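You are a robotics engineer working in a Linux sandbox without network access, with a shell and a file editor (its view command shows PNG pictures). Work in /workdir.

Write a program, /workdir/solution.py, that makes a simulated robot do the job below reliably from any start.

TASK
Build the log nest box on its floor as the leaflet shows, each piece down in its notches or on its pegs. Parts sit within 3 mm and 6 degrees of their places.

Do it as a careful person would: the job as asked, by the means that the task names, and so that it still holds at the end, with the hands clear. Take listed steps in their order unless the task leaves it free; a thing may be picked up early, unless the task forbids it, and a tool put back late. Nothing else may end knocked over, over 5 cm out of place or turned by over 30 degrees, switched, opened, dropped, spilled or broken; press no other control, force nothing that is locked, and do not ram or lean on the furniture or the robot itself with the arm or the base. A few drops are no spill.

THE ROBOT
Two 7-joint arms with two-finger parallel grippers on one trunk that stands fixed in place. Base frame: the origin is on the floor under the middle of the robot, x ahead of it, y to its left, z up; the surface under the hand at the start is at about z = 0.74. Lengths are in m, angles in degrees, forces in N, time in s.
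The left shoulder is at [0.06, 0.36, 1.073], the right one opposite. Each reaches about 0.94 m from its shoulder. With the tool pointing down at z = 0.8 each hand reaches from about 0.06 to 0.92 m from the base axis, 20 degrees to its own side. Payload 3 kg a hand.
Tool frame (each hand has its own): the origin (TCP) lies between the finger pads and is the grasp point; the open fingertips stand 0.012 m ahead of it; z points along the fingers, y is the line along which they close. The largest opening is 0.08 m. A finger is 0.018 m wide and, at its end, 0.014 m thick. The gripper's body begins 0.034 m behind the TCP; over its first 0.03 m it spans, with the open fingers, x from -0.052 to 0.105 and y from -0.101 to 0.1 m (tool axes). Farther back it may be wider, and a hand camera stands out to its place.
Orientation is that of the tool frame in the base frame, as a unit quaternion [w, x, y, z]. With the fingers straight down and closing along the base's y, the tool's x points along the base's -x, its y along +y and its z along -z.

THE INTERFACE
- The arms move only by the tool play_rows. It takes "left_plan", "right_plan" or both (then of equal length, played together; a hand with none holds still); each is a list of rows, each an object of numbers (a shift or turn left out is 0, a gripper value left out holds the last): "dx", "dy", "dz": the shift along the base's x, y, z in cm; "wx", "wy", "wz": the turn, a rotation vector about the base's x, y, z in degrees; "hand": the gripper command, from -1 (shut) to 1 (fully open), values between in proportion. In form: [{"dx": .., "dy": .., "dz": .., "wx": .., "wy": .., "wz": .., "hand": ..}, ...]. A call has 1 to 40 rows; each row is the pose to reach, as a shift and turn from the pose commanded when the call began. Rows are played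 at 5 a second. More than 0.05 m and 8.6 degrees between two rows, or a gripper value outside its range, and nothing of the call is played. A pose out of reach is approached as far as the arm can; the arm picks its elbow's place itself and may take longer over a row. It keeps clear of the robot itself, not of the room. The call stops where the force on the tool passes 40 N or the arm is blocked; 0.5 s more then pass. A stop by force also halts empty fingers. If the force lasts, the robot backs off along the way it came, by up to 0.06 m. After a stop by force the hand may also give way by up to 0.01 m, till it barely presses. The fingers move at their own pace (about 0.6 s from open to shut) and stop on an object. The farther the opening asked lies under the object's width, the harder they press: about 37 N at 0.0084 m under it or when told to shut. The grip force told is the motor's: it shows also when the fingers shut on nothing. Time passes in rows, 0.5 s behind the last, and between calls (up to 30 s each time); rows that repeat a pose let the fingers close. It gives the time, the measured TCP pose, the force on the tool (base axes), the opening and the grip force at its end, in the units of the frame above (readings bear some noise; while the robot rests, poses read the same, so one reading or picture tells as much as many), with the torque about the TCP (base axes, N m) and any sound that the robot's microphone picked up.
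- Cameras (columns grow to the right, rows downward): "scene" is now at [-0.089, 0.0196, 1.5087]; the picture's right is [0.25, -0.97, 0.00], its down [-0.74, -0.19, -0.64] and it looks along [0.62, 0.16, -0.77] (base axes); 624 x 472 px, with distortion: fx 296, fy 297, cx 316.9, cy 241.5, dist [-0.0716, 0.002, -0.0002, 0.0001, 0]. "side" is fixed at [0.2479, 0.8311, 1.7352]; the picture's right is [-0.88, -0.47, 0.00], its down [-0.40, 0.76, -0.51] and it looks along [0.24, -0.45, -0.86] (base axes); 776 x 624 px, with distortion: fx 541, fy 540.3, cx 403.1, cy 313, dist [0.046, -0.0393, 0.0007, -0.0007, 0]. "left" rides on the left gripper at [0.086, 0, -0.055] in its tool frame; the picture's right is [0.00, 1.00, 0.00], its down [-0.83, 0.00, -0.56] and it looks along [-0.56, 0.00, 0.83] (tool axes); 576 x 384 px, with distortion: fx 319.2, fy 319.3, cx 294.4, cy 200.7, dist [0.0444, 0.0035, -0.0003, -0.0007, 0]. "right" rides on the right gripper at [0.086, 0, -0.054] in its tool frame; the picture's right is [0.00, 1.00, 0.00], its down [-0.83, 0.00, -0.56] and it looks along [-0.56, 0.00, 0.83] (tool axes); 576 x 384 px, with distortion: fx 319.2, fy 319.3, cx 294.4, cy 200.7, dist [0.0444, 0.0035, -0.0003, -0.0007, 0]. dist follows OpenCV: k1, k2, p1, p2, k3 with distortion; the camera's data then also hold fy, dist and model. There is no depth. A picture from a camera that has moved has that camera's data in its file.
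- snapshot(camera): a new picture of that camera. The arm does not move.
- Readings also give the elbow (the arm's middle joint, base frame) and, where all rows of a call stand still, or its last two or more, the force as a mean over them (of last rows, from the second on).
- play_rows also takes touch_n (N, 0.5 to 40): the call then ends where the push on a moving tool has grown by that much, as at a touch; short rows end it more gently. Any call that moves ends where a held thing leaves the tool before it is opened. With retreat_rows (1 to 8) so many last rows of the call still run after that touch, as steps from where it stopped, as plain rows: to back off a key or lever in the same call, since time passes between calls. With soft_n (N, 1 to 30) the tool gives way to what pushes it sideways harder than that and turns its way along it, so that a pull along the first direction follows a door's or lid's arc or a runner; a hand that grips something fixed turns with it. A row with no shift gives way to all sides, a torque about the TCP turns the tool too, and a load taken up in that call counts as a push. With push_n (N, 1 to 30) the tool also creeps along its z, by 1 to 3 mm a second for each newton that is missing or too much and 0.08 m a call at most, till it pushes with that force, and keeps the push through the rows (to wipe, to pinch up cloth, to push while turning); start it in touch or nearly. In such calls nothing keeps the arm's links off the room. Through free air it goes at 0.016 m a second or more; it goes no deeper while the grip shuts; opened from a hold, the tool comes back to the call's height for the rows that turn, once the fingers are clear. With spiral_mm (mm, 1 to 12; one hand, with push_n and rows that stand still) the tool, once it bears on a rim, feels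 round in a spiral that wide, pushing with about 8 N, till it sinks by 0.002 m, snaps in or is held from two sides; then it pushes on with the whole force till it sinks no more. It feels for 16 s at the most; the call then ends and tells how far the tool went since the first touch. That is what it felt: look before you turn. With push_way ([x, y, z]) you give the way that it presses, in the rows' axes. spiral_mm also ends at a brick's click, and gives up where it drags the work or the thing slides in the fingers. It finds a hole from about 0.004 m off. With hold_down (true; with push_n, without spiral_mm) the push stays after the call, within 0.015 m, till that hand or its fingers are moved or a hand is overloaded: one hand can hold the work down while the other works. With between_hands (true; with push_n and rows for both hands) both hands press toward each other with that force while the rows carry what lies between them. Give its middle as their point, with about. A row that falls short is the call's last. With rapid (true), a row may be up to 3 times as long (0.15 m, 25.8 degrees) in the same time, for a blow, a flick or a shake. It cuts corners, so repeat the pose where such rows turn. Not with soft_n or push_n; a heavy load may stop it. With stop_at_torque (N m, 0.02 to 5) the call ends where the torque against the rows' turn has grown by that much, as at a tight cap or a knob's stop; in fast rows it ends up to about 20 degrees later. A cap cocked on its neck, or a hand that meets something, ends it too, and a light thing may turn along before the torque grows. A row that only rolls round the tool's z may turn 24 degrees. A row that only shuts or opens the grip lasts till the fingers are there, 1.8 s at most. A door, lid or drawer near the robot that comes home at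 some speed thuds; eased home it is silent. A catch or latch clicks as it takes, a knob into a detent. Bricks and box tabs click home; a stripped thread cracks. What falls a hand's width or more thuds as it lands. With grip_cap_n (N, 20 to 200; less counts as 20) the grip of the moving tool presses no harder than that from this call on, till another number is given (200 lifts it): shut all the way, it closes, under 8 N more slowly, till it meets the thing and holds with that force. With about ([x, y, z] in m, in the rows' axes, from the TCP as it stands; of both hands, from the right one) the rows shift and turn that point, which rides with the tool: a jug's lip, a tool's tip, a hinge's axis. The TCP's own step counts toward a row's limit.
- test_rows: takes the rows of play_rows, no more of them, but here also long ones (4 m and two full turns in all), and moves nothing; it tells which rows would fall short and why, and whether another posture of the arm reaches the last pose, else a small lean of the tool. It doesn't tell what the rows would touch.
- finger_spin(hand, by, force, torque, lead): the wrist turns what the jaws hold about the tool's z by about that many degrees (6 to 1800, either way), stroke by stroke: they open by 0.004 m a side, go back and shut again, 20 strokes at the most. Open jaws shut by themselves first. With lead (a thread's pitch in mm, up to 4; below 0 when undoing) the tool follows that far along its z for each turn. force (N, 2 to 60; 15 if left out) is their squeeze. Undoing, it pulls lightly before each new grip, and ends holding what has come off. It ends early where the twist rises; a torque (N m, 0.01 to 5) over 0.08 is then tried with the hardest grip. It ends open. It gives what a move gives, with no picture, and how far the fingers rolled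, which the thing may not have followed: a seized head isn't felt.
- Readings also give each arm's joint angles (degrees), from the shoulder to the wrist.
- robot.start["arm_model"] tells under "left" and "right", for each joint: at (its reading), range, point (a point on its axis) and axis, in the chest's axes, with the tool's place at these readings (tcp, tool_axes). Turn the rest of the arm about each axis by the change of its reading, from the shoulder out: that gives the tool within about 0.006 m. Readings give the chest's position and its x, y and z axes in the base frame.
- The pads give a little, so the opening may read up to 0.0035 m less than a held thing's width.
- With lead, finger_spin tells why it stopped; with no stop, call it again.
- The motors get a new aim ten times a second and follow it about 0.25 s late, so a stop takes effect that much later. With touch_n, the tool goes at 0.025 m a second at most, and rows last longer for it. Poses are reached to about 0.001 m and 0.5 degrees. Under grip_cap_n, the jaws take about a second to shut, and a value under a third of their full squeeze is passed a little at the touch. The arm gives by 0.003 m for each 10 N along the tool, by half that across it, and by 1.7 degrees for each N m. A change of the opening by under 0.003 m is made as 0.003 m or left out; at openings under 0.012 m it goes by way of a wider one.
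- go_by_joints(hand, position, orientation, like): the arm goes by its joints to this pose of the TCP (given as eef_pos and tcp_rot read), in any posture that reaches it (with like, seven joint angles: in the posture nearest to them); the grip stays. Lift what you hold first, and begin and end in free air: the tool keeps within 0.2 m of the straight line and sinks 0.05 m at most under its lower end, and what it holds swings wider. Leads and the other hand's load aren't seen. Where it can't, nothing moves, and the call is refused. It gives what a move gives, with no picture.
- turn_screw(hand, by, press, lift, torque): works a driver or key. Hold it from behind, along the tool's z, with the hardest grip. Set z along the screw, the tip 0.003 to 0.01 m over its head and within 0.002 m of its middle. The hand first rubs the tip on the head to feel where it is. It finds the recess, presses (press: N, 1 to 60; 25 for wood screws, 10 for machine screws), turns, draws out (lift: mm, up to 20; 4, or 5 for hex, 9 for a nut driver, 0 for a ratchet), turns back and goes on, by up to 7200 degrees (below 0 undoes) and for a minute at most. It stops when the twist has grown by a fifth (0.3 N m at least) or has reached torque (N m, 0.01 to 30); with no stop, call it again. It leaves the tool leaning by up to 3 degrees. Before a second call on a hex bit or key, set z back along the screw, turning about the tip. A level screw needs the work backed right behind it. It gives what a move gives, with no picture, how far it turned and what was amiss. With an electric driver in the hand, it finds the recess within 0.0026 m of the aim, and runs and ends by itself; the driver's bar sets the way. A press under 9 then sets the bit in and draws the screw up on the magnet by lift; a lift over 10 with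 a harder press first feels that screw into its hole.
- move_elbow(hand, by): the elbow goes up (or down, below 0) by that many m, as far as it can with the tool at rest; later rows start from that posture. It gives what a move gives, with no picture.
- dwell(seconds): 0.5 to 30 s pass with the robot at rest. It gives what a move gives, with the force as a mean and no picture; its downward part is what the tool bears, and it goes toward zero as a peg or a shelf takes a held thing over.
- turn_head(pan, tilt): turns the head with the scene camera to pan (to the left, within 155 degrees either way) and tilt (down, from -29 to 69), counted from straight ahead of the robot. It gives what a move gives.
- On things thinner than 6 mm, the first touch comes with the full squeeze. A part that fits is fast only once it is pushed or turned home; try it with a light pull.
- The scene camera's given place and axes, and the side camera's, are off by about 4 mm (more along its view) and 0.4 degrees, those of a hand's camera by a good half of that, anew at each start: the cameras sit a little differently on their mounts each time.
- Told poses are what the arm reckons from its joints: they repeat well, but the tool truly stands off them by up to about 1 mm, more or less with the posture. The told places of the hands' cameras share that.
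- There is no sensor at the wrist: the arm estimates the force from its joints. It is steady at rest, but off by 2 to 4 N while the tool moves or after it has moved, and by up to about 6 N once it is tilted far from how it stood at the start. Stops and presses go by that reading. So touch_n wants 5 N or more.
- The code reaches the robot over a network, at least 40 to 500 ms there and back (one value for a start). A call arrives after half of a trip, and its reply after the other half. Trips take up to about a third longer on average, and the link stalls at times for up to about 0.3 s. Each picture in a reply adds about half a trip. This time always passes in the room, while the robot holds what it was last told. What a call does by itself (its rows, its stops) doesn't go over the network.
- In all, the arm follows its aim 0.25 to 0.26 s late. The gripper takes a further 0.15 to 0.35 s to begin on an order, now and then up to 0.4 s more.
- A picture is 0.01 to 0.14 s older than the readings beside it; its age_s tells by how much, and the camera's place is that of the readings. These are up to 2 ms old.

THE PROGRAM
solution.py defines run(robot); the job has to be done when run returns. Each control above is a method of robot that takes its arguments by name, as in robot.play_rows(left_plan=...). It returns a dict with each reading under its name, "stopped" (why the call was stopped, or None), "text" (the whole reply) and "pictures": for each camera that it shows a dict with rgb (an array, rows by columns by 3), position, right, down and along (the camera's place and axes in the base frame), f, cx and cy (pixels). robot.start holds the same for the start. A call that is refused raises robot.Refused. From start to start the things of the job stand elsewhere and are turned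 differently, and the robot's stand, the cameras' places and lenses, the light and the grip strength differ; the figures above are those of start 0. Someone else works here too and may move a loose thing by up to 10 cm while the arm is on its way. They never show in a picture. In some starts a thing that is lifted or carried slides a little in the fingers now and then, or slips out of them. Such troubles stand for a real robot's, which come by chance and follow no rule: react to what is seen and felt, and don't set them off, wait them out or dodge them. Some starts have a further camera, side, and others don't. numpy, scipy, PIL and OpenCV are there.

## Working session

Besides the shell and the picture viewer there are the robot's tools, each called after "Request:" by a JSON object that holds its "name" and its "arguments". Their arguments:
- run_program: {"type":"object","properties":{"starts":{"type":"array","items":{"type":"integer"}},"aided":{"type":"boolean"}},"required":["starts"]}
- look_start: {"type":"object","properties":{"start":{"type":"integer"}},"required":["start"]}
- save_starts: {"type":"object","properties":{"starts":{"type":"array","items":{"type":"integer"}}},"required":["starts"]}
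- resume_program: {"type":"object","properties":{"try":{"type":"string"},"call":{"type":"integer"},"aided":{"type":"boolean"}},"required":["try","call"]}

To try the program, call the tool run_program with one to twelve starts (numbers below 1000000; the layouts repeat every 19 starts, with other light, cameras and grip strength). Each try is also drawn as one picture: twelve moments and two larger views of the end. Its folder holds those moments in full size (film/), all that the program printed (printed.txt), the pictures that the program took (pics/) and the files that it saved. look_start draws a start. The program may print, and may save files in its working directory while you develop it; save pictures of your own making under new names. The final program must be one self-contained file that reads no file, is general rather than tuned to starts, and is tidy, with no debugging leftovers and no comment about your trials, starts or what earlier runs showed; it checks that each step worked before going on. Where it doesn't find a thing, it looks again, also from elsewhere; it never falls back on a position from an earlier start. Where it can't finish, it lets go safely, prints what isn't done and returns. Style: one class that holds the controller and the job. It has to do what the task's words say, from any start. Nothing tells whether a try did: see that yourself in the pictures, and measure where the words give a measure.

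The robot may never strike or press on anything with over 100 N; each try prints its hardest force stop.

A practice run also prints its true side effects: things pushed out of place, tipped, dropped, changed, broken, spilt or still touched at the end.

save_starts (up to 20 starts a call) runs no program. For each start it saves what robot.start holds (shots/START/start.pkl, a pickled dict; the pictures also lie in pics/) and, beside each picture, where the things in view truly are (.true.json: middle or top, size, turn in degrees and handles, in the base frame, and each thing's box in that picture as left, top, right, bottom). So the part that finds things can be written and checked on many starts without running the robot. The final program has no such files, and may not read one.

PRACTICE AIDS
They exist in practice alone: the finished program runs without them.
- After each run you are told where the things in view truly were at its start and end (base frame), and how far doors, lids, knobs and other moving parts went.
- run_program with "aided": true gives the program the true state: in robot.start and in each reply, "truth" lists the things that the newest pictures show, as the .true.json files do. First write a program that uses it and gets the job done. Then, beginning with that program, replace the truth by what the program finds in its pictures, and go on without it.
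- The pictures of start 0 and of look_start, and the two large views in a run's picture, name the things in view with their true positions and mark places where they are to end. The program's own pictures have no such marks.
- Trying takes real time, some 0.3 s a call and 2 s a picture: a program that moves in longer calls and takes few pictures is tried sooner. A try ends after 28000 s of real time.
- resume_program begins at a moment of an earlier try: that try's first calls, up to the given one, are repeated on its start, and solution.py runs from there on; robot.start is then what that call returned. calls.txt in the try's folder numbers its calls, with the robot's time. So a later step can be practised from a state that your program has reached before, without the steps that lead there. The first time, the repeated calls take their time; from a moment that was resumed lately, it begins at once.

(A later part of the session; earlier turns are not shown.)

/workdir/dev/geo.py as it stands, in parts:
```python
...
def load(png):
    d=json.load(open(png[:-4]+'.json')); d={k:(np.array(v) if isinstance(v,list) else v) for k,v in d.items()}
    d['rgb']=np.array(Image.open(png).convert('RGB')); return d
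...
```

View /workdir/v/a.png

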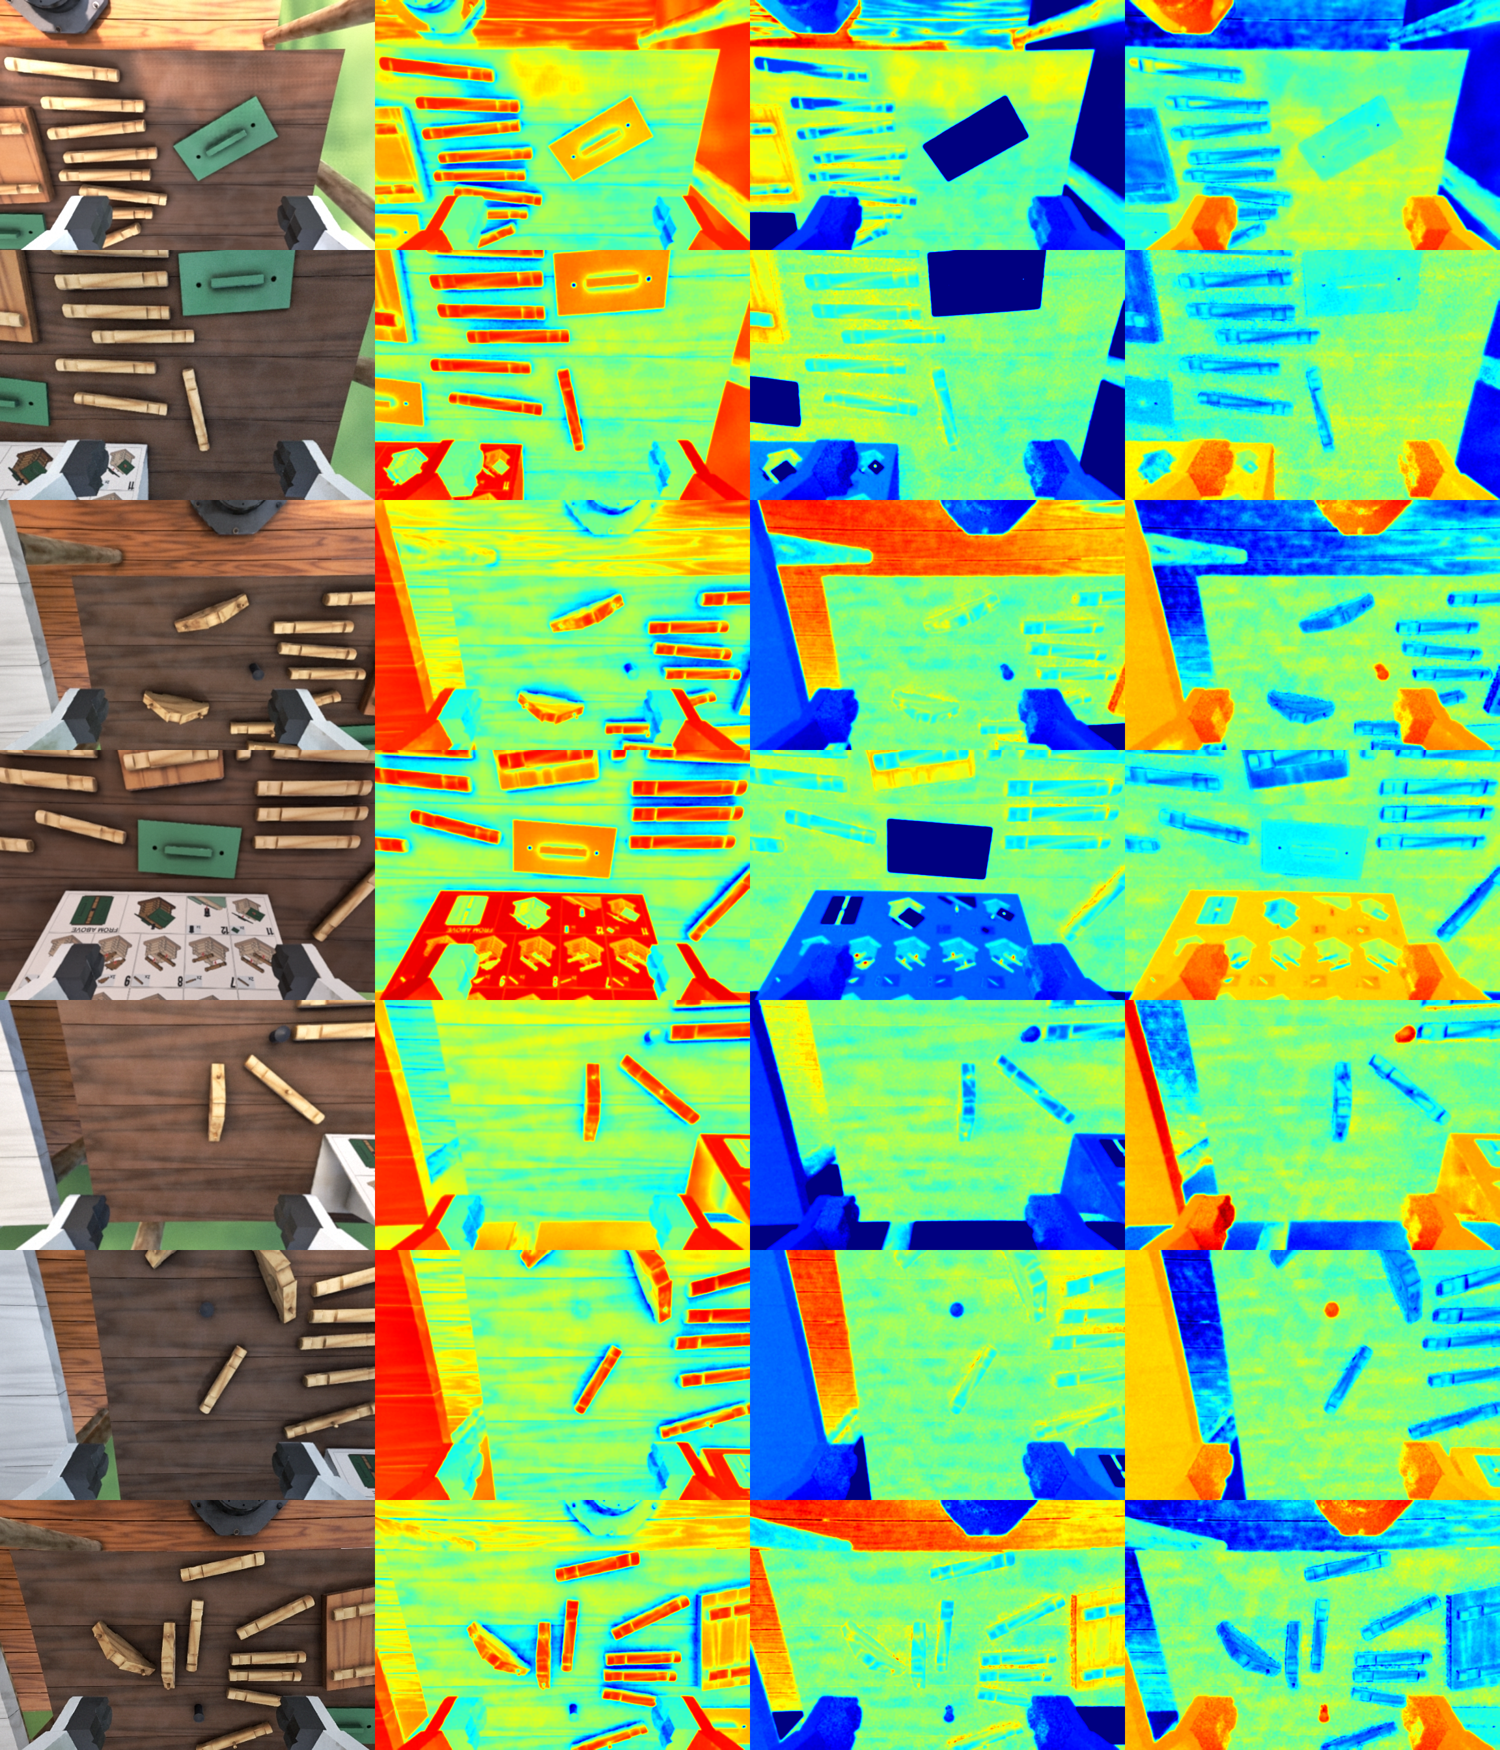

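```bash
cd /workdir; ls; ls dev runs; cat dev/geo.py; cat dev/base.py; cat dev/shapefit.py
```

```text
alltrue.txt
dev
pics
runs
shots
solution.py
start0
v
dev:
base.py
crop.py
fit1.pkl
fit1.py
fit2.pkl
fit2.py
fit3.pkl
fit3.py
fit4.py
geo.py
shapefit.py
sheet.py

runs:
002_start7
003_start0
004_start0
005_start0
005_start1
005_start2
005_start3
005_start4
005_start5
005_start6
005_start7
005_start8
005_start9
006_start0
import numpy as np, cv2, json, pickle
from PIL import Image
def load(png):
    d=json.load(open(png[:-4]+'.json')); d={k:(np.array(v) if isinstance(v,list) else v) for k,v in d.items()}
    d['rgb']=np.array(Image.open(png).convert('RGB')); return d
def K(c): return np.array([[c['f'],0,c['cx']],[0,c.get('fy',c['f']),c['cy']],[0,0,1.]])
def Rm(c): return np.array([c['right'],c['down'],c['along']],float)
def proj(c,P):
    P=np.atleast_2d(np.asarray(P,float)); q=(P-c['position'])@Rm(c).T
    x=q[:,0]/q[:,2]; y=q[:,1]/q[:,2]; k1,k2,p1,p2,k3=c.get('dist',np.zeros(5)); r=x*x+y*y
    g=1+r*(k1+r*(k2+r*k3))
    return np.c_[c['f']*(x*g+2*p1*x*y+p2*(r+2*x*x))+c['cx'], c.get('fy',c['f'])*(y*g+p1*(r+2*y*y)+2*p2*x*y)+c['cy']]
def ray(c,uv):
    uv=np.atleast_2d(np.asarray(uv,float))
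    n=cv2.undistortPoints(uv[:,None,:],K(c),np.asarray(c['dist'],float))[:,0]
    d=np.c_[n,np.ones(len(n))]@Rm(c); return d/np.linalg.norm(d,axis=1,keepdims=True)
def onz(c,uv,z):
    d=ray(c,uv); return c['position']+d*((z-c['position'][2])/d[:,2])[:,None]
def tri(obs):
    A=np.zeros((3,3));b=np.zeros(3)
    for c,uv in obs:
        d=ray(c,uv)[0]; M=np.eye(3)-np.outer(d,d); A+=M; b+=M@c['position']
    return np.linalg.solve(A,b)
import numpy as np, cv2, time, pickle
from scipy.spatial.transform import Rotation as Rot
DOWN=Rot.from_quat([0,1,0,0])
CAMP=np.array([0.086,0,-0.055])
def q2r(q): return Rot.from_quat([q[1],q[2],q[3],q[0]])
class B:
    def __init__(s,robot):
        s.r=robot; s.last=robot.start
        s.p={h:np.array(robot.start[h+'_eef_pos'],float) for h in ('left','right')}
        s.R={h:q2r(robot.start[h+'_tcp_rot']) for h in ('left','right')}
    def rows(s,h,p,R,hand=None,step=0.045,astep=8.0,hold=0):
        d=np.asarray(p,float)-s.p[h]; w=(R*s.R[h].inv()).as_rotvec(degrees=True)
        n=max(1,int(np.ceil(max(np.linalg.norm(d)/step,np.linalg.norm(w)/astep))))
        out=[]
        for i in list(range(1,n+1))+[n]*hold:
            t=i/n; r=dict(dx=d[0]*t*100,dy=d[1]*t*100,dz=d[2]*t*100,wx=w[0]*t,wy=w[1]*t,wz=w[2]*t)
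            if hand is not None: r['hand']=hand
            out.append({k:float(v) for k,v in r.items()})
        return out
    def move(s,h,p,R=None,hand=None,step=0.045,astep=8.0,hold=0,**kw):
        R=R if R is not None else s.R[h]
        o=s.r.play_rows(**{h+'_plan':s.rows(h,p,R,hand,step,astep,hold)},**kw)
        s.last=o
        if o['stopped']:
            s.p[h]=np.array(o[h+'_eef_pos']); s.R[h]=q2r(o[h+'_tcp_rot']); print('STOP',o['stopped'])
        else: s.p[h]=np.array(p,float); s.R[h]=R
        e=np.array(o[h+'_eef_pos'])-p
        print(h,'t=%.1f'%o['time'],np.round(p,4),'err mm',np.round(e*1000,1),'rot',np.round((q2r(o[h+'_tcp_rot'])*R.inv()).as_rotvec(degrees=True),2),'F',o[h+'_force'],'w',o[h+'_width'],list(o.get('pictures',{}) or {}))
        return o
    def cam_to(s,h,c,R,**kw):
        return s.move(h,np.asarray(c)-R.apply(CAMP),R,**kw)
def ori(yaw=0,pitch=0):
    return Rot.from_euler('z',yaw,degrees=True)*Rot.from_euler('y',-pitch,degrees=True)*DOWN
def view(b,h,tgt,d,yaw,el,snap=True):
    R=ori(yaw,56-el)
    a=R.apply([-0.56,0,0.828])
    c=np.asarray(tgt,float)-a*d
    p=c-R.apply(CAMP)
    # turn in two halves so that the way round is the right one
    y0=getattr(b,'yaw_'+h,0)
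    if abs(yaw-y0)>100 or np.linalg.norm(p-b.p[h])>0.25:
        m=(p+b.p[h])/2; m[2]=max(p[2],b.p[h][2],0.93)
        b.move(h,m,ori((yaw+y0)/2,0))
    setattr(b,'yaw_'+h,yaw)
    b.move(h,p,R,hold=1)
    if snap: return b.r.snapshot(camera=h)
# development only: fits shape parameters, poses and camera mounts to pictures
import numpy as np, cv2, sys
from scipy.spatial import ConvexHull
from scipy.spatial.transform import Rotation as Rot
from scipy.ndimage import map_coordinates, gaussian_filter1d
from geo import *
def loft(rings):
    rings=np.array(rings,float); m,n,_=rings.shape
    V=rings.reshape(-1,3); F=[[i*n+j,i*n+(j+1)%n,(i+1)*n+(j+1)%n,(i+1)*n+j] for i in range(m-1) for j in range(n)]
    F+=[list(range(n))[::-1],list(range((m-1)*n,m*n))]
    return V,F
def edges(V,F,step):
    key=[tuple(k) for k in np.round(V*1e3).astype(int)]; first={}
    idx=[first.setdefault(k,i) for i,k in enumerate(key)]
    E={}; vol=0; 
    for f in F:
        p=V[f]; nn=np.cross(p,np.roll(p,-1,0)).sum(0); a=np.linalg.norm(nn)
        if a<1e-5: continue
        vol+=nn@p[0]
        for a0,b0 in zip(f,f[1:]+f[:1]):
            i,j=idx[a0],idx[b0]
            if i!=j: E.setdefault((min(i,j),max(i,j)),[]).append(nn/a)
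    out=[]
    for (i,j),ns in E.items():
        if len(ns)!=2 or ns[0]@ns[1]>0.99999: continue
        k=max(1,int(round(np.linalg.norm(V[i]-V[j])/step)))
        for t in (np.arange(k)+.5)/k: out.append([i,j,t,*(ns[0]*np.sign(vol)),*(ns[1]*np.sign(vol))])
    return np.array(out)
class Model:
    def __init__(s,fn,par,step=1.5):
        s.fn=fn; s.step=step; s.set(par)
    def set(s,par):
        bodies,solids=s.fn(par); off=0; Es=[]
        for b in bodies:
            V,F=loft(b); e=edges(V,F,s.step); e[:,:2]+=off; off+=len(V); Es.append(e)
        s.E=np.vstack(Es); s.i=s.E[:,0].astype(int); s.j=s.E[:,1].astype(int); s.t=s.E[:,2:3]; s.n1=s.E[:,3:6]; s.n2=s.E[:,6:9]
        s.H=[np.unique(np.round(ConvexHull(np.reshape(x,(-1,3))/1e3).equations,7),axis=0) for x in solids]
        s.P,s.T=s.pts(par)
    def pts(s,par):
        V=np.vstack([np.reshape(b,(-1,3)) for b in s.fn(par)[0]])/1e3
        T=V[s.j]-V[s.i]
        return V[s.i]+T*s.t, T/np.linalg.norm(T,axis=1,keepdims=True)
def hidden(H,eye,P,shrink=2e-4):
    out=np.zeros(len(P),bool)
    for h in H:
        a=P@h[:,:3].T+h[:,3]+shrink; b=(eye@h[:,:3].T+h[:,3]+shrink)[None]
        with np.errstate(all='ignore'): t=a/(a-b)
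        t0=np.where(a>0,np.where(b<=0,t,np.inf),0).max(1); t1=np.where(b>0,np.where(a<=0,t,-np.inf),1).min(1)
        out|=t0<t1
    return out
def section(e,n=32,r=11,zn=5.5):
    a=(np.arange(n))*2*np.pi/n
    y=r*np.sign(np.cos(a))*abs(np.cos(a))**(2/e); z=r*np.sign(np.sin(a))*abs(np.sin(a))**(2/e)
    for k,sg in ((2,1),(n//2-2,1),(n//2+2,-1),(n-2,-1)):
        z[k]=sg*zn; y[k]=np.sign(y[k])*r*(1-(zn/r)**e)**(1/e)
    return y,z
def logrings(L,c,p,half=False):
    y,z=section(p['e'],r=p['r'],zn=p['zn'])
    if half: z=np.maximum(z,0)
    zc=np.clip(z,-p['zn'],p['zn']); fl=(abs(z)-abs(zc))/(p['r']-p['zn'])*p['flare']; o=np.ones_like(y); k=1-p['ch']/p['r']
    R=[np.c_[(c-p['nw']/2)*o-fl,y,z],np.c_[(c-p['nw']/2)*o,y,zc],np.c_[(c+p['nw']/2)*o,y,zc],np.c_[(c+p['nw']/2)*o+fl,y,z],np.c_[(L/2-p['ch'])*o,y,z],np.c_[L/2*o,y*k,z*k]]
    R=[r*[-1,1,1] for r in R[::-1]]+R
    return np.array(R)
def logsol(R): return [R[0:4],R[3:5],R[4:8],R[7:9],R[8:]]
def box(x0,x1,y0,y1,z0,z1,ch=0):
    if not ch: return np.array([[[x0,y0,z],[x1,y0,z],[x1,y1,z],[x0,y1,z]] for z in (z0,z1)],float)
    def ring(z,i): return [[x0+ch,y0+i,z],[x1-ch,y0+i,z],[x1-i,y0+ch,z],[x1-i,y1-ch,z],[x1-ch,y1-i,z],[x0+ch,y1-i,z],[x0+i,y1-ch,z],[x0+i,y0+ch,z]]
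    return np.array([ring(z0,ch),ring(z0+ch,0),ring(z1-ch,0),ring(z1,ch)],float)
def lathe(prof,n=24):
    a=np.arange(n)*2*np.pi/n
    return np.array([np.c_[r*np.cos(a),r*np.sin(a),z+0*a] for r,z in prof])
def m_long(p): R=logrings(p['LL'],p['cl'],p); return [R],logsol(R)
def m_short(p): R=logrings(p['LS'],p['cs'],p); return [R],logsol(R)
def m_ridge(p):
    R=logrings(p['LR'],p['cr'],p); g=lathe([(p['pr'],10.5),(p['pr'],11+p['rh']-p['pc']),(p['pr']-p['pc2'],11+p['rh'])]); return [R,g],logsol(R)+[g]
def m_floor(p):
    b=box(-p['FX']/2,p['FX']/2,-p['FY']/2,p['FY']/2,0,p['FZ'],p['fc']); R=logrings(p['LF'],p['cf'],p,True)[:,:17,[1,0,2]]
    S=[R+[k*p['sx'],0,p['FZ']] for k in (-1,1)]
    return [b]+S,[b]+logsol(S[0])+logsol(S[1])
def m_gable(p):
    W=p['GW']/2; c=p['gc']; w=p['gnw']/2; f=p['gfl']; d=p['gnd']
    half=[(c-w-f,0),(c-w,d),(c+w,d),(c+w+f,0),(W,0),(W,p['ge']),(p['gtx'],p['gtz']),(p['gux'],p['gtz']),(p['gbx'],p['gbz'])]
    pr=np.array(half+[(-x,z) for x,z in half[::-1]]); t=p['GT']/2
    G=np.array([np.c_[pr[:,0],0*pr[:,0]+y,pr[:,1]] for y in (-t,t)])
    sl=np.arctan2(p['gtz']-p['ge'],W-p['gtx']); z=p['ge']+(W-p['gpx'])*np.tan(sl)
    g=lathe([(p['pr'],0),(p['pr'],p['gh']-p['pc']),(p['pr']-p['pc2'],p['gh'])]); g=g@Rot.from_euler('y',sl).as_matrix().T+[p['gpx'],0,z]
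    s1=G[:,[2,5,6,7,8,1]]; s0=G[:,[0,8,9,17]]
    return [G,g,g*[-1,1,1]],[s0,s1,s1*[-1,1,1],g,g*[-1,1,1]]
def m_holed(p):
    B,S=m_gable(p); h=lathe([(p['hr'],-p['GT']/2),(p['hr'],p['GT']/2)])[:,:,[0,2,1]]+[0,0,p['hz']]
    return B+[h],S
def m_roof(p):
    b=box(-p['RL']/2,p['RL']/2,-p['RW']/2,p['RW']/2,0,p['RT']); h=box(-p['HL']/2,p['HL']/2,p['hy']-p['HW']/2,p['hy']+p['HW']/2,p['RT'],p['RT']+p['HH'],p['hc'])
    o=[lathe([(p['or'],0),(p['or'],p['RT'])])+[k*p['ox'],p['oy'],0] for k in (-1,1)]
    return [b,h]+o,[b,h]
def m_chim(p):
    c=lathe([(p['cr0'],0),(p['cr0'],p['cz0']),(p['cr1'],p['cz1']),(p['cr1'],p['cz2']),(0.3,p['cz3'])]); return [c],[c[:2],c[1:]]
def fingers(shape):
    m=np.ones(shape[:2],np.uint8)
    cv2.fillPoly(m,[np.array([[20,384],[105,288],[182,288],[186,345],[160,384]]),np.array([[576,384],[576,360],[482,288],[412,288],[406,345],[425,384]])],0); return m
def adj(c,m):
    c=dict(c); R=Rm(c); c['position']=c['position']+R.T@m[:3]/1e3; R=(R.T@Rot.from_rotvec(m[3:6],degrees=True).as_matrix()).T
    c['right'],c['down'],c['along']=R; return c
def pose(v): return Rot.from_euler('z',v[3],degrees=True).as_matrix(),np.array(v[:3])/1e3
def visible(c,name,things,models):
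    kind,v=things[name]; M=models[kind]; R,t=pose(v); eye=R.T@(c['position']-t); d=eye-M.P
    a=(M.n1*d).sum(1)>0; b=(M.n2*d).sum(1)>0; sil=a!=b; cr=(a&b)&((M.n1*M.n2).sum(1)<0.8)
    i=np.flatnonzero(sil|cr); W=M.P[i]@R.T+t; ok=(W-c['position'])@c['along']>0.03
    ok&=np.abs(((W-c['position'])@Rm(c).T)[:,:2]).max(1)<1.1*((W-c['position'])@c['along'])
    i=i[ok];W=W[ok]
    if not len(i): return i,sil[i]
    u=proj(c,W); h,w=c['rgb'].shape[:2]; ok=(u[:,0]>6)&(u[:,0]<w-7)&(u[:,1]>6)&(u[:,1]<h-7); i=i[ok];W=W[ok];u=u[ok]
    ok=fingers(c['rgb'].shape)[u[:,1].astype(int),u[:,0].astype(int)]>0
    for n2,(k2,v2) in things.items():
        R2,t2=pose(v2); ok&=~hidden(models[k2].H,R2.T@(c['position']-t2),(W-t2)@R2)
    return i[ok],sil[i[ok]]
def search(c,u,n,rad):
    s=np.arange(-rad-2,rad+2.01,0.5); tg=n[:,::-1]*[1,-1]; img=c.setdefault('lin',(c['rgb']/255.).astype(np.float32)**1.5)
    prof=0
    for o in (-1,0,1):
        q=u[:,None]+n[:,None]*s[None,:,None]+o*tg[:,None]
        prof=prof+cv2.remap(img,q[...,0].astype(np.float32),q[...,1].astype(np.float32),cv2.INTER_CUBIC,borderMode=cv2.BORDER_REPLICATE)/3
    g=np.linalg.norm(gaussian_filter1d(prof,1.4,axis=1,order=1),axis=2)*2
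    pk=(g[:,1:-1]>=g[:,:-2])&(g[:,1:-1]>g[:,2:])
    sc=np.where(pk,g[:,1:-1]*np.exp(-.5*(s[1:-1]/rad)**2*2),0); sc[:,:3]=0; sc[:,-3:]=0
    k=sc.argmax(1)+1; r=np.arange(len(u)); a,b,d=g[r,k-1],g[r,k],g[r,k+1]
    off=s[k]+0.25*(a-d)/np.minimum(a-2*b+d,-1e-9)
    return off,np.where(sc.max(1)>0,b/(prof[r,k].mean(1)+0.08),0)
def solve(pics,things,fns,par,free,mounts,rads,use=None,fixz=False,freemount=True,verbose=True,picoff=None):
    names=list(things); 
    if picoff is None: picoff={k:np.zeros(3) for k in pics}
    for rad in rads:
        models={k:Model(fns[k],par) for k in {t[0] for t in things.values()}}
        dP={k:{f:(M.pts({**par,f:par[f]+1e-2})[0]-M.P)/1e-2 for f in free} for k,M in models.items()}
        cols={}; 
        def col(k,n): 
            if k not in cols: cols[k]=(sum(v[1] for v in cols.values()),n)
        for f in free: col(f,1)
        for n in names: col(('t',n),4)
        for m in mounts: col(('m',m),6)
        for k in pics: col(('p',k),3)
        col('bias',1)
        N=sum(v[1] for v in cols.values()); Js=[];rs=[];ws=[]
        for k,(c0,m) in pics.items():
            c1=dict(c0); c1['position']=c0['position']+picoff[k]/1e3; c=adj(c1,mounts[m])
            for n in names:
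                if use and not use(k,n): continue
                i,sil=visible(c,n,things,models)
                if len(i)<8: continue
                kind,v=things[n]; M=models[kind]; R,t=pose(v); W=M.P[i]@R.T+t; u=proj(c,W); tg=proj(c,W+M.T[i]@R.T*1e-4)-u
                ln=np.linalg.norm(tg,axis=1); tg/=ln[:,None]; nn=tg[:,::-1]*[1,-1]
                out=((proj(c,W+(M.n1[i]+M.n2[i])@R.T*1e-4)-u)*nn).sum(1); nn*=np.where(out<0,-1,1)[:,None]
                off,st=search(c,u,nn,rad)
                J=np.zeros((len(i),N)); G=np.stack([((proj(c,W+e*1e-5)-u)*nn).sum(1)/1e-5 for e in np.eye(3)],1)
                for f in free: J[:,cols[f][0]]=(G*(dP[kind][f][i]@R.T)).sum(1)
                a=cols[('t',n)][0]; J[:,a:a+3]=G/1e3; J[:,a+3]=(G*np.cross([0,0,np.pi/180],W-t)).sum(1)
                a=cols[('p',k)][0]; J[:,a:a+3]=-G/1e3
                a=cols[('m',m)][0]
                for q in range(6): J[:,a+q]=((proj(adj(c1,mounts[m]+np.eye(6)[q]*1e-2),W)-u)*nn).sum(1)/1e-2
                J[:,cols['bias'][0]]=sil*(kind!='chim')
                Js.append(J);rs.append(off);ws.append(np.clip((st-0.03)/0.12,0,1)*np.where(sil,1,.6)*np.clip(ln*5,0,1))
        J=np.vstack(Js);r=np.concatenate(rs);w=np.concatenate(ws); pr=np.ones(N)*0.5; x0=np.zeros(N)
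        for m in mounts:
            a=cols[('m',m)][0]; pr[a:a+6]=np.array([1,1,1,100,100,100])*(1 if freemount else 1e8); x0[a:a+6]=-mounts[m]*freemount
        for k in pics: a=cols[('p',k)][0]; pr[a:a+3]=60; x0[a:a+3]=-picoff[k]
        for n in names: a=cols[('t',n)][0]; pr[a+2]=1e4; x0[a+2]=(751 if things[n][0] in('long','short','ridge') else 740)-things[n][1][2]
        pr[cols['bias'][0]]=100
        x=np.zeros(N)
        for it in range(8):
            e=r-J@x; ww=w/(1+(e/max(.4,rad/4))**2)**(1 if it<3 else 2); A=J.T@(J*ww[:,None])+np.diag(pr); x=np.linalg.solve(A,J.T@(ww*r)+pr*x0)
        for f in free: par[f]+=x[cols[f][0]]
        for n in names: a=cols[('t',n)][0]; things[n]=(things[n][0],np.array(things[n][1])+x[a:a+4])
        for m in mounts: a=cols[('m',m)][0]; mounts[m]=mounts[m]+x[a:a+6]
        for k in pics: a=cols[('p',k)][0]; picoff[k]=picoff[k]+x[a:a+3]
        if verbose: print('rad',rad,'n',len(r),'med',np.median(abs(e[w>.3])).round(3),'bias',x[cols['bias'][0]].round(2))
    return picoff
def overlay(c0,mount,things,fns,par,k=3,off=0):
    c1=dict(c0); c1['position']=c0['position']+off/1e3; c=adj(c1,mount); models={q:Model(fns[q],par) for q in {t[0] for t in things.values()}}
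    im=cv2.resize(c['rgb'],None,fx=k,fy=k,interpolation=cv2.INTER_CUBIC)
    for n,(kind,v) in things.items():
        i,sil=visible(c,n,things,models)
        if not len(i): continue
        R,t=pose(v)
        for u,s in zip(proj(c,models[kind].P[i]@R.T+t),sil): cv2.circle(im,tuple(np.round(((u+.5)*k-.5)*8).astype(int)),8,(0,255,255) if s else (0,0,255),-1,cv2.LINE_AA,3)
    return im
FNS=dict(long=m_long,short=m_short,ridge=m_ridge,floor=m_floor,gable=m_gable,holed=m_holed,roof=m_roof,chim=m_chim)
```

```bash
cd /workdir; cat solution.py; cat dev/fit4.py | head -80; ls runs/005_start0 runs/005_start0/pics; head -c 1500 shots/0/pics/000_left.true.json
```

```text
import numpy as np, cv2, time, pickle
from scipy.spatial.transform import Rotation as Rot
DOWN=Rot.from_quat([0,1,0,0])
CAMP=np.array([0.086,0,-0.055])
def q2r(q): return Rot.from_quat([q[1],q[2],q[3],q[0]])
class B:
    def __init__(s,robot):
        s.r=robot; s.last=robot.start
        s.p={h:np.array(robot.start[h+'_eef_pos'],float) for h in ('left','right')}
        s.R={h:q2r(robot.start[h+'_tcp_rot']) for h in ('left','right')}
    def rows(s,h,p,R,hand=None,step=0.045,astep=8.0,hold=0):
        d=np.asarray(p,float)-s.p[h]; w=(R*s.R[h].inv()).as_rotvec(degrees=True)
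        n=max(1,int(np.ceil(max(np.linalg.norm(d)/step,np.linalg.norm(w)/astep))))
        out=[]
        for i in list(range(1,n+1))+[n]*hold:
            t=i/n; r=dict(dx=d[0]*t*100,dy=d[1]*t*100,dz=d[2]*t*100,wx=w[0]*t,wy=w[1]*t,wz=w[2]*t)
            if hand is not None: r['hand']=hand
            out.append({k:float(v) for k,v in r.items()})
        return out
    def move(s,h,p,R=None,hand=None,step=0.045,astep=8.0,hold=0,**kw):
        R=R if R is not None else s.R[h]
        o=s.r.play_rows(**{h+'_plan':s.rows(h,p,R,hand,step,astep,hold)},**kw)
        s.last=o
        if o['stopped']:
            s.p[h]=np.array(o[h+'_eef_pos']); s.R[h]=q2r(o[h+'_tcp_rot']); print('STOP',o['stopped'])
        else: s.p[h]=np.array(p,float); s.R[h]=R
        e=np.array(o[h+'_eef_pos'])-p
        print(h,'t=%.1f'%o['time'],np.round(p,4),'err mm',np.round(e*1000,1),'rot',np.round((q2r(o[h+'_tcp_rot'])*R.inv()).as_rotvec(degrees=True),2),'F',o[h+'_force'],'w',o[h+'_width'],list(o.get('pictures',{}) or {}))
        return o
    def cam_to(s,h,c,R,**kw):
        return s.move(h,np.asarray(c)-R.apply(CAMP),R,**kw)
def ori(yaw=0,pitch=0):
    return Rot.from_euler('z',yaw,degrees=True)*Rot.from_euler('y',-pitch,degrees=True)*DOWN
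def view(b,h,tgt,d,yaw,el,snap=True):
    R=ori(yaw,56-el)
    a=R.apply([-0.56,0,0.828])
    c=np.asarray(tgt,float)-a*d
    p=c-R.apply(CAMP)
    # turn in two halves so that the way round is the right one
    y0=getattr(b,'yaw_'+h,0)
    if abs(yaw-y0)>100 or np.linalg.norm(p-b.p[h])>0.25:
        m=(p+b.p[h])/2; m[2]=max(p[2],b.p[h][2],0.93)
        b.move(h,m,ori((yaw+y0)/2,0))
    setattr(b,'yaw_'+h,yaw)
    b.move(h,p,R,hold=1)
    if snap: return b.r.snapshot(camera=h)
def run(robot):
    b=B(robot)
    hv=lambda w:w/0.04-1
    def pick(h,x,y,z,yaw,w=0.036):
        b.move(h,[x,y,0.87],ori(yaw),hand=hv(w)); robot.snapshot(camera=h)
        b.move(h,[x,y,z+0.025]); b.move(h,[x,y,z],step=0.008,hold=1)
        o=b.move(h,[x,y,z],hand=-1,hold=3); print('grip',o[h+'_gripper_force'])
        b.move(h,[x,y,0.85],hold=1); robot.snapshot(camera=h)
    def put(h,x,y,z,yaw):
        b.move(h,[x,y,0.86],ori(yaw)); b.move(h,[x,y,z+0.02]); b.move(h,[x,y,z+0.0005],step=0.006,hold=1)
        b.move(h,[x,y,z],hand=hv(0.036),hold=2); b.move(h,[x,y,0.88])
    pick('right',0.7995,-0.151,0.762,0,0.05)
    b.move('right',[0.5,-0.05,1.0],ori(0))
    view(b,'left',[0.5,-0.05,1.04],0.33,-90,0)
    b.move('right',[0.5,-0.05,1.0],ori(90)); robot.snapshot(camera='left')
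    view(b,'left',[0.5,-0.05,1.01],0.17,-90,-5)
    b.move('right',[0.5,-0.05,1.0],ori(90,70)); robot.snapshot(camera='left')
    b.move('left',[0.45,0.45,1.0],ori(-60))
    put('right',0.62,-0.3,0.762,0)
    pick('right',0.468,-0.116,0.789,2); put('right',0.468,-0.116,0.789,2)
    pick('left',0.367,0.3885,0.7545,-95); put('left',0.367,0.3885,0.7545,-95)
    pick('left',0.5087,0.690,0.7595,-57.2); put('left',0.5087,0.690,0.7595,-57.2)
import sys,glob; sys.path.insert(0,'dev')
from shapefit import *
p='runs/004_start0/pics/'
par,mounts,things=pickle.load(open('dev/fit1.pkl','rb'))
ks=[f.split('/')[-1][:3] for f in sorted(glob.glob(p+'*left.png'))[-4:]]
pics={k:(load(p+k+'_left.png'),'L') for k in ks}
C={k:adj(v[0],mounts['L']) for k,v in pics.items()}
h=onz(C['029'],[[139,245],[349,137]],.745); print(h,np.linalg.norm(h[1]-h[0])); print(onz(C['029'],[[34,190],[360,33],[433,188]],.745))
d=h[1]-h[0]; things={'r':('roof',[*(h.mean(0)[:2]*1e3),740,np.degrees(np.arctan2(d[1],d[0]))])}
par.update({'RL':196,'RW':100,'RT':5,'HL':90,'HW':12,'HH':16,'hy':0,'hc':1,'or':4.5,'ox':66,'oy':0})
fr='RL RW RT HL HW HH hy or ox oy hc'.split()
po=solve(pics,things,FNS,par,fr,mounts,[12,10,8,6,6,4,4,3,3,2,2],freemount=False)
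print({k:round(float(par[k]),2) for k in fr}); print(things)
o=lambda k,s=2:overlay(pics[k][0],mounts['L'],things,FNS,par,s,po[k])
Image.fromarray(np.vstack([np.hstack([o(ks[0]),o(ks[1])]),np.hstack([o(ks[2]),o(ks[3])])])).resize((2000,1333)).save('v/a.png')
runs/005_start0:
calls.txt
film
film.png
pics
printed.txt
solution.py

runs/005_start0/pics:
000_left.json
000_left.png
000_right.json
000_right.png
000_scene.json
000_scene.png
000_side.json
000_side.png
002_left.json
002_left.png
003_right.json
003_right.png
006_left.json
006_left.png
007_right.json
007_right.png
009_left.json
009_left.png
012_left.json
012_left.png
{"time_s": 0.0, "things": [{"name": "nest box floor", "centre": [0.543, 0.223, 0.755], "size": [0.21, 0.17, 0.031], "yaw": -179.0, "tilt": 0, "foot_top_z": [0.74, 0.771], "box": [225, 10, 414, 206]}, {"name": "long notched log", "centre": [0.367, 0.389, 0.751], "size": [0.188, 0.022, 0.022], "yaw": -95.0, "tilt": 0, "foot_top_z": [0.74, 0.762]}, {"name": "long notched log", "centre": [0.431, 0.433, 0.751], "size": [0.188, 0.022, 0.022], "yaw": -92.0, "tilt": 0, "foot_top_z": [0.74, 0.762], "box": [445, -10, 609, 19]}, {"name": "short notched log", "centre": [0.413, 0.009, 0.751], "size": [0.152, 0.022, 0.022], "yaw": 53.0, "tilt": 0, "foot_top_z": [0.74, 0.762], "box": [79, -5, 166, 47]}, {"name": "short notched log", "centre": [0.758, -0.043, 0.751], "size": [0.152, 0.022, 0.022], "yaw": -83.0, "tilt": 0, "foot_top_z": [0.74, 0.762], "box": [74, 250, 184, 277]}, {"name": "long notched log", "centre": [0.482, 0.431, 0.751], "size": [0.188, 0.022, 0.022], "yaw": -84.0, "tilt": 0, "foot_top_z": [0.74, 0.762], "box": [427, 39, 607, 86]}, {"name": "long notched log", "centre": [0.538, 0.451, 0.751], "size": [0.188, 0.022, 0.022], "yaw": -87.0, "tilt": 0, "foot_top_z":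 [0.74, 0.762], "box": [434, 101, 605, 135]}, {"name": "short notched log", "centre": [0.5, 0.0, 0.751], "size": [0.152, 0.022, 0.022], "yaw": 93.0, "tilt": 0, "foot_top_z": [0.74, 0.762], "box": [13, 62, 178, 100]}, {"name": "short notched log", "centre": [0.562, -0.006, 0.751], "size": [0.152, 0.022, 0.022], "yaw":
```

View /workdir/start0/pics/000_scene.png

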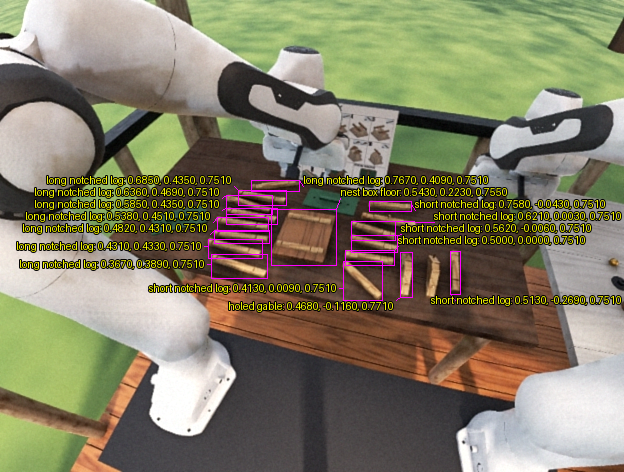

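```bash
cd /workdir; cat dev/sheet.py; python3 dev/sheet.py v/a.png 3 1 runs/005_start0/pics/002_left.png runs/005_start0/pics/006_left.png runs/005_start0/pics/009_left.png runs/005_start0/pics/012_left.png runs/005_start0/pics/003_right.png runs/005_start0/pics/007_right.png runs/005_start5/pics/002_left.png runs/005_start5/pics/006_left.png runs/005_start5/pics/009_left.png runs/005_start5/pics/012_left.png runs/005_start5/pics/003_right.png runs/005_start5/pics/007_right.png; python3 -c "
import pickle
d=pickle.load(open('shots/0/start.pkl','rb'))
print(d.keys()); print(d['arm_model'])
"
```

```text
import sys,glob,os
from PIL import Image,ImageDraw
def sheet(fs,out,cols=3,scale=1.0):
    ims=[Image.open(f).convert('RGB') for f in fs]
    w=int(max(i.size[0] for i in ims)*scale);h=int(max(i.size[1] for i in ims)*scale)
    M=Image.new('RGB',(cols*w,((len(ims)+cols-1)//cols)*h))
    for j,(f,i) in enumerate(zip(fs,ims)):
        i=i.resize((int(i.size[0]*scale),int(i.size[1]*scale)),Image.BICUBIC); ImageDraw.Draw(i).text((3,3),os.path.basename(f),fill=(255,255,0))
        M.paste(i,((j%cols)*w,(j//cols)*h))
    M.save(out)
if __name__=='__main__':
    sheet(sys.argv[4:],sys.argv[1],int(sys.argv[2]),float(sys.argv[3]))
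dict_keys(['stopped', 'text', 'time', 'left_eef_pos', 'left_tcp_rot', 'left_force', 'left_moment', 'left_width', 'left_gripper_force', 'left_joint angles', 'left_elbow', 'right_eef_pos', 'right_tcp_rot', 'right_force', 'right_moment', 'right_width', 'right_gripper_force', 'right_joint angles', 'right_elbow', 'chest position', 'chest axes', 'head pan, tilt', 'pictures', 'arm_model'])
{'left': {'at': [13.75, -12.14, 6.15, 136.37, 1.59, 55.81, 18.83], 'range': [[-164.0, 164.0], [-99.0, 99.0], [-164.0, 164.0], [6.0, 174.0], [-164.0, 164.0], [-33.0, 179.0], [-209.0, 119.0]], 'point': [[0.06, 0.36, 0.0], [0.06, 0.36, 0.0], [-0.0045, 0.3758, 0.3089], [0.0713, 0.3481, 0.3262], [0.4147, 0.2283, 0.178], [0.4147, 0.2283, 0.178], [0.4978, 0.1999, 0.0708]], 'axis': [[0.0, 0.0, -1.0], [0.2376, 0.9714, 0.0], [0.2042, -0.05, -0.9777], [0.338, 0.9409, 0.0225], [-0.7817, 0.2674, 0.5634], [0.3234, 0.9463, -0.0003], [0.0018, -0.0003, 1.0]], 'slides': [False, False, False, False, False, False, False], 'tcp': [0.4976, 0.1999, -0.0292], 'tool_axes': [[-1.0, 0.0007, 0.0018], [0.0007, 1.0, 0.0003], [-0.0018, 0.0003, -1.0]]}, 'right': {'at': [5.45, 1.45, 0.28, 128.06, -0.06, 50.38, 5.77], 'range': [[-164.0, 164.0], [-99.0, 99.0], [-164.0, 164.0], [6.0, 174.0], [-164.0, 164.0], [-33.0, 179.0], [-209.0, 119.0]], 'point': [[0.06, -0.36, 0.0], [0.06, -0.36, 0.0], [0.068, -0.3592, 0.3159], [0.15, -0.351, 0.3138], [0.497, -0.3162, 0.1332], [0.497, -0.3162, 0.1332], [0.5848, -0.3074, 0.0263]], 'axis': [[0.0, 0.0, 1.0], [-0.095, 0.9955, 0.0], [0.0252, 0.0024, 0.9997], [-0.0998, 0.995, 0.0001], [0.7677, 0.0771, -0.6362], [-0.1005, 0.9949, -0.0007], [0.0021, -0.0005, -1.0]], 'slides': [False, False, False, False, False, False, False], 'tcp': [0.585, -0.3074, -0.0737], 'tool_axes': [[-1.0, 0.0001, -0.0021],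 [0.0001, 1.0, -0.0005], [0.0021, -0.0005, -1.0]]}}
```

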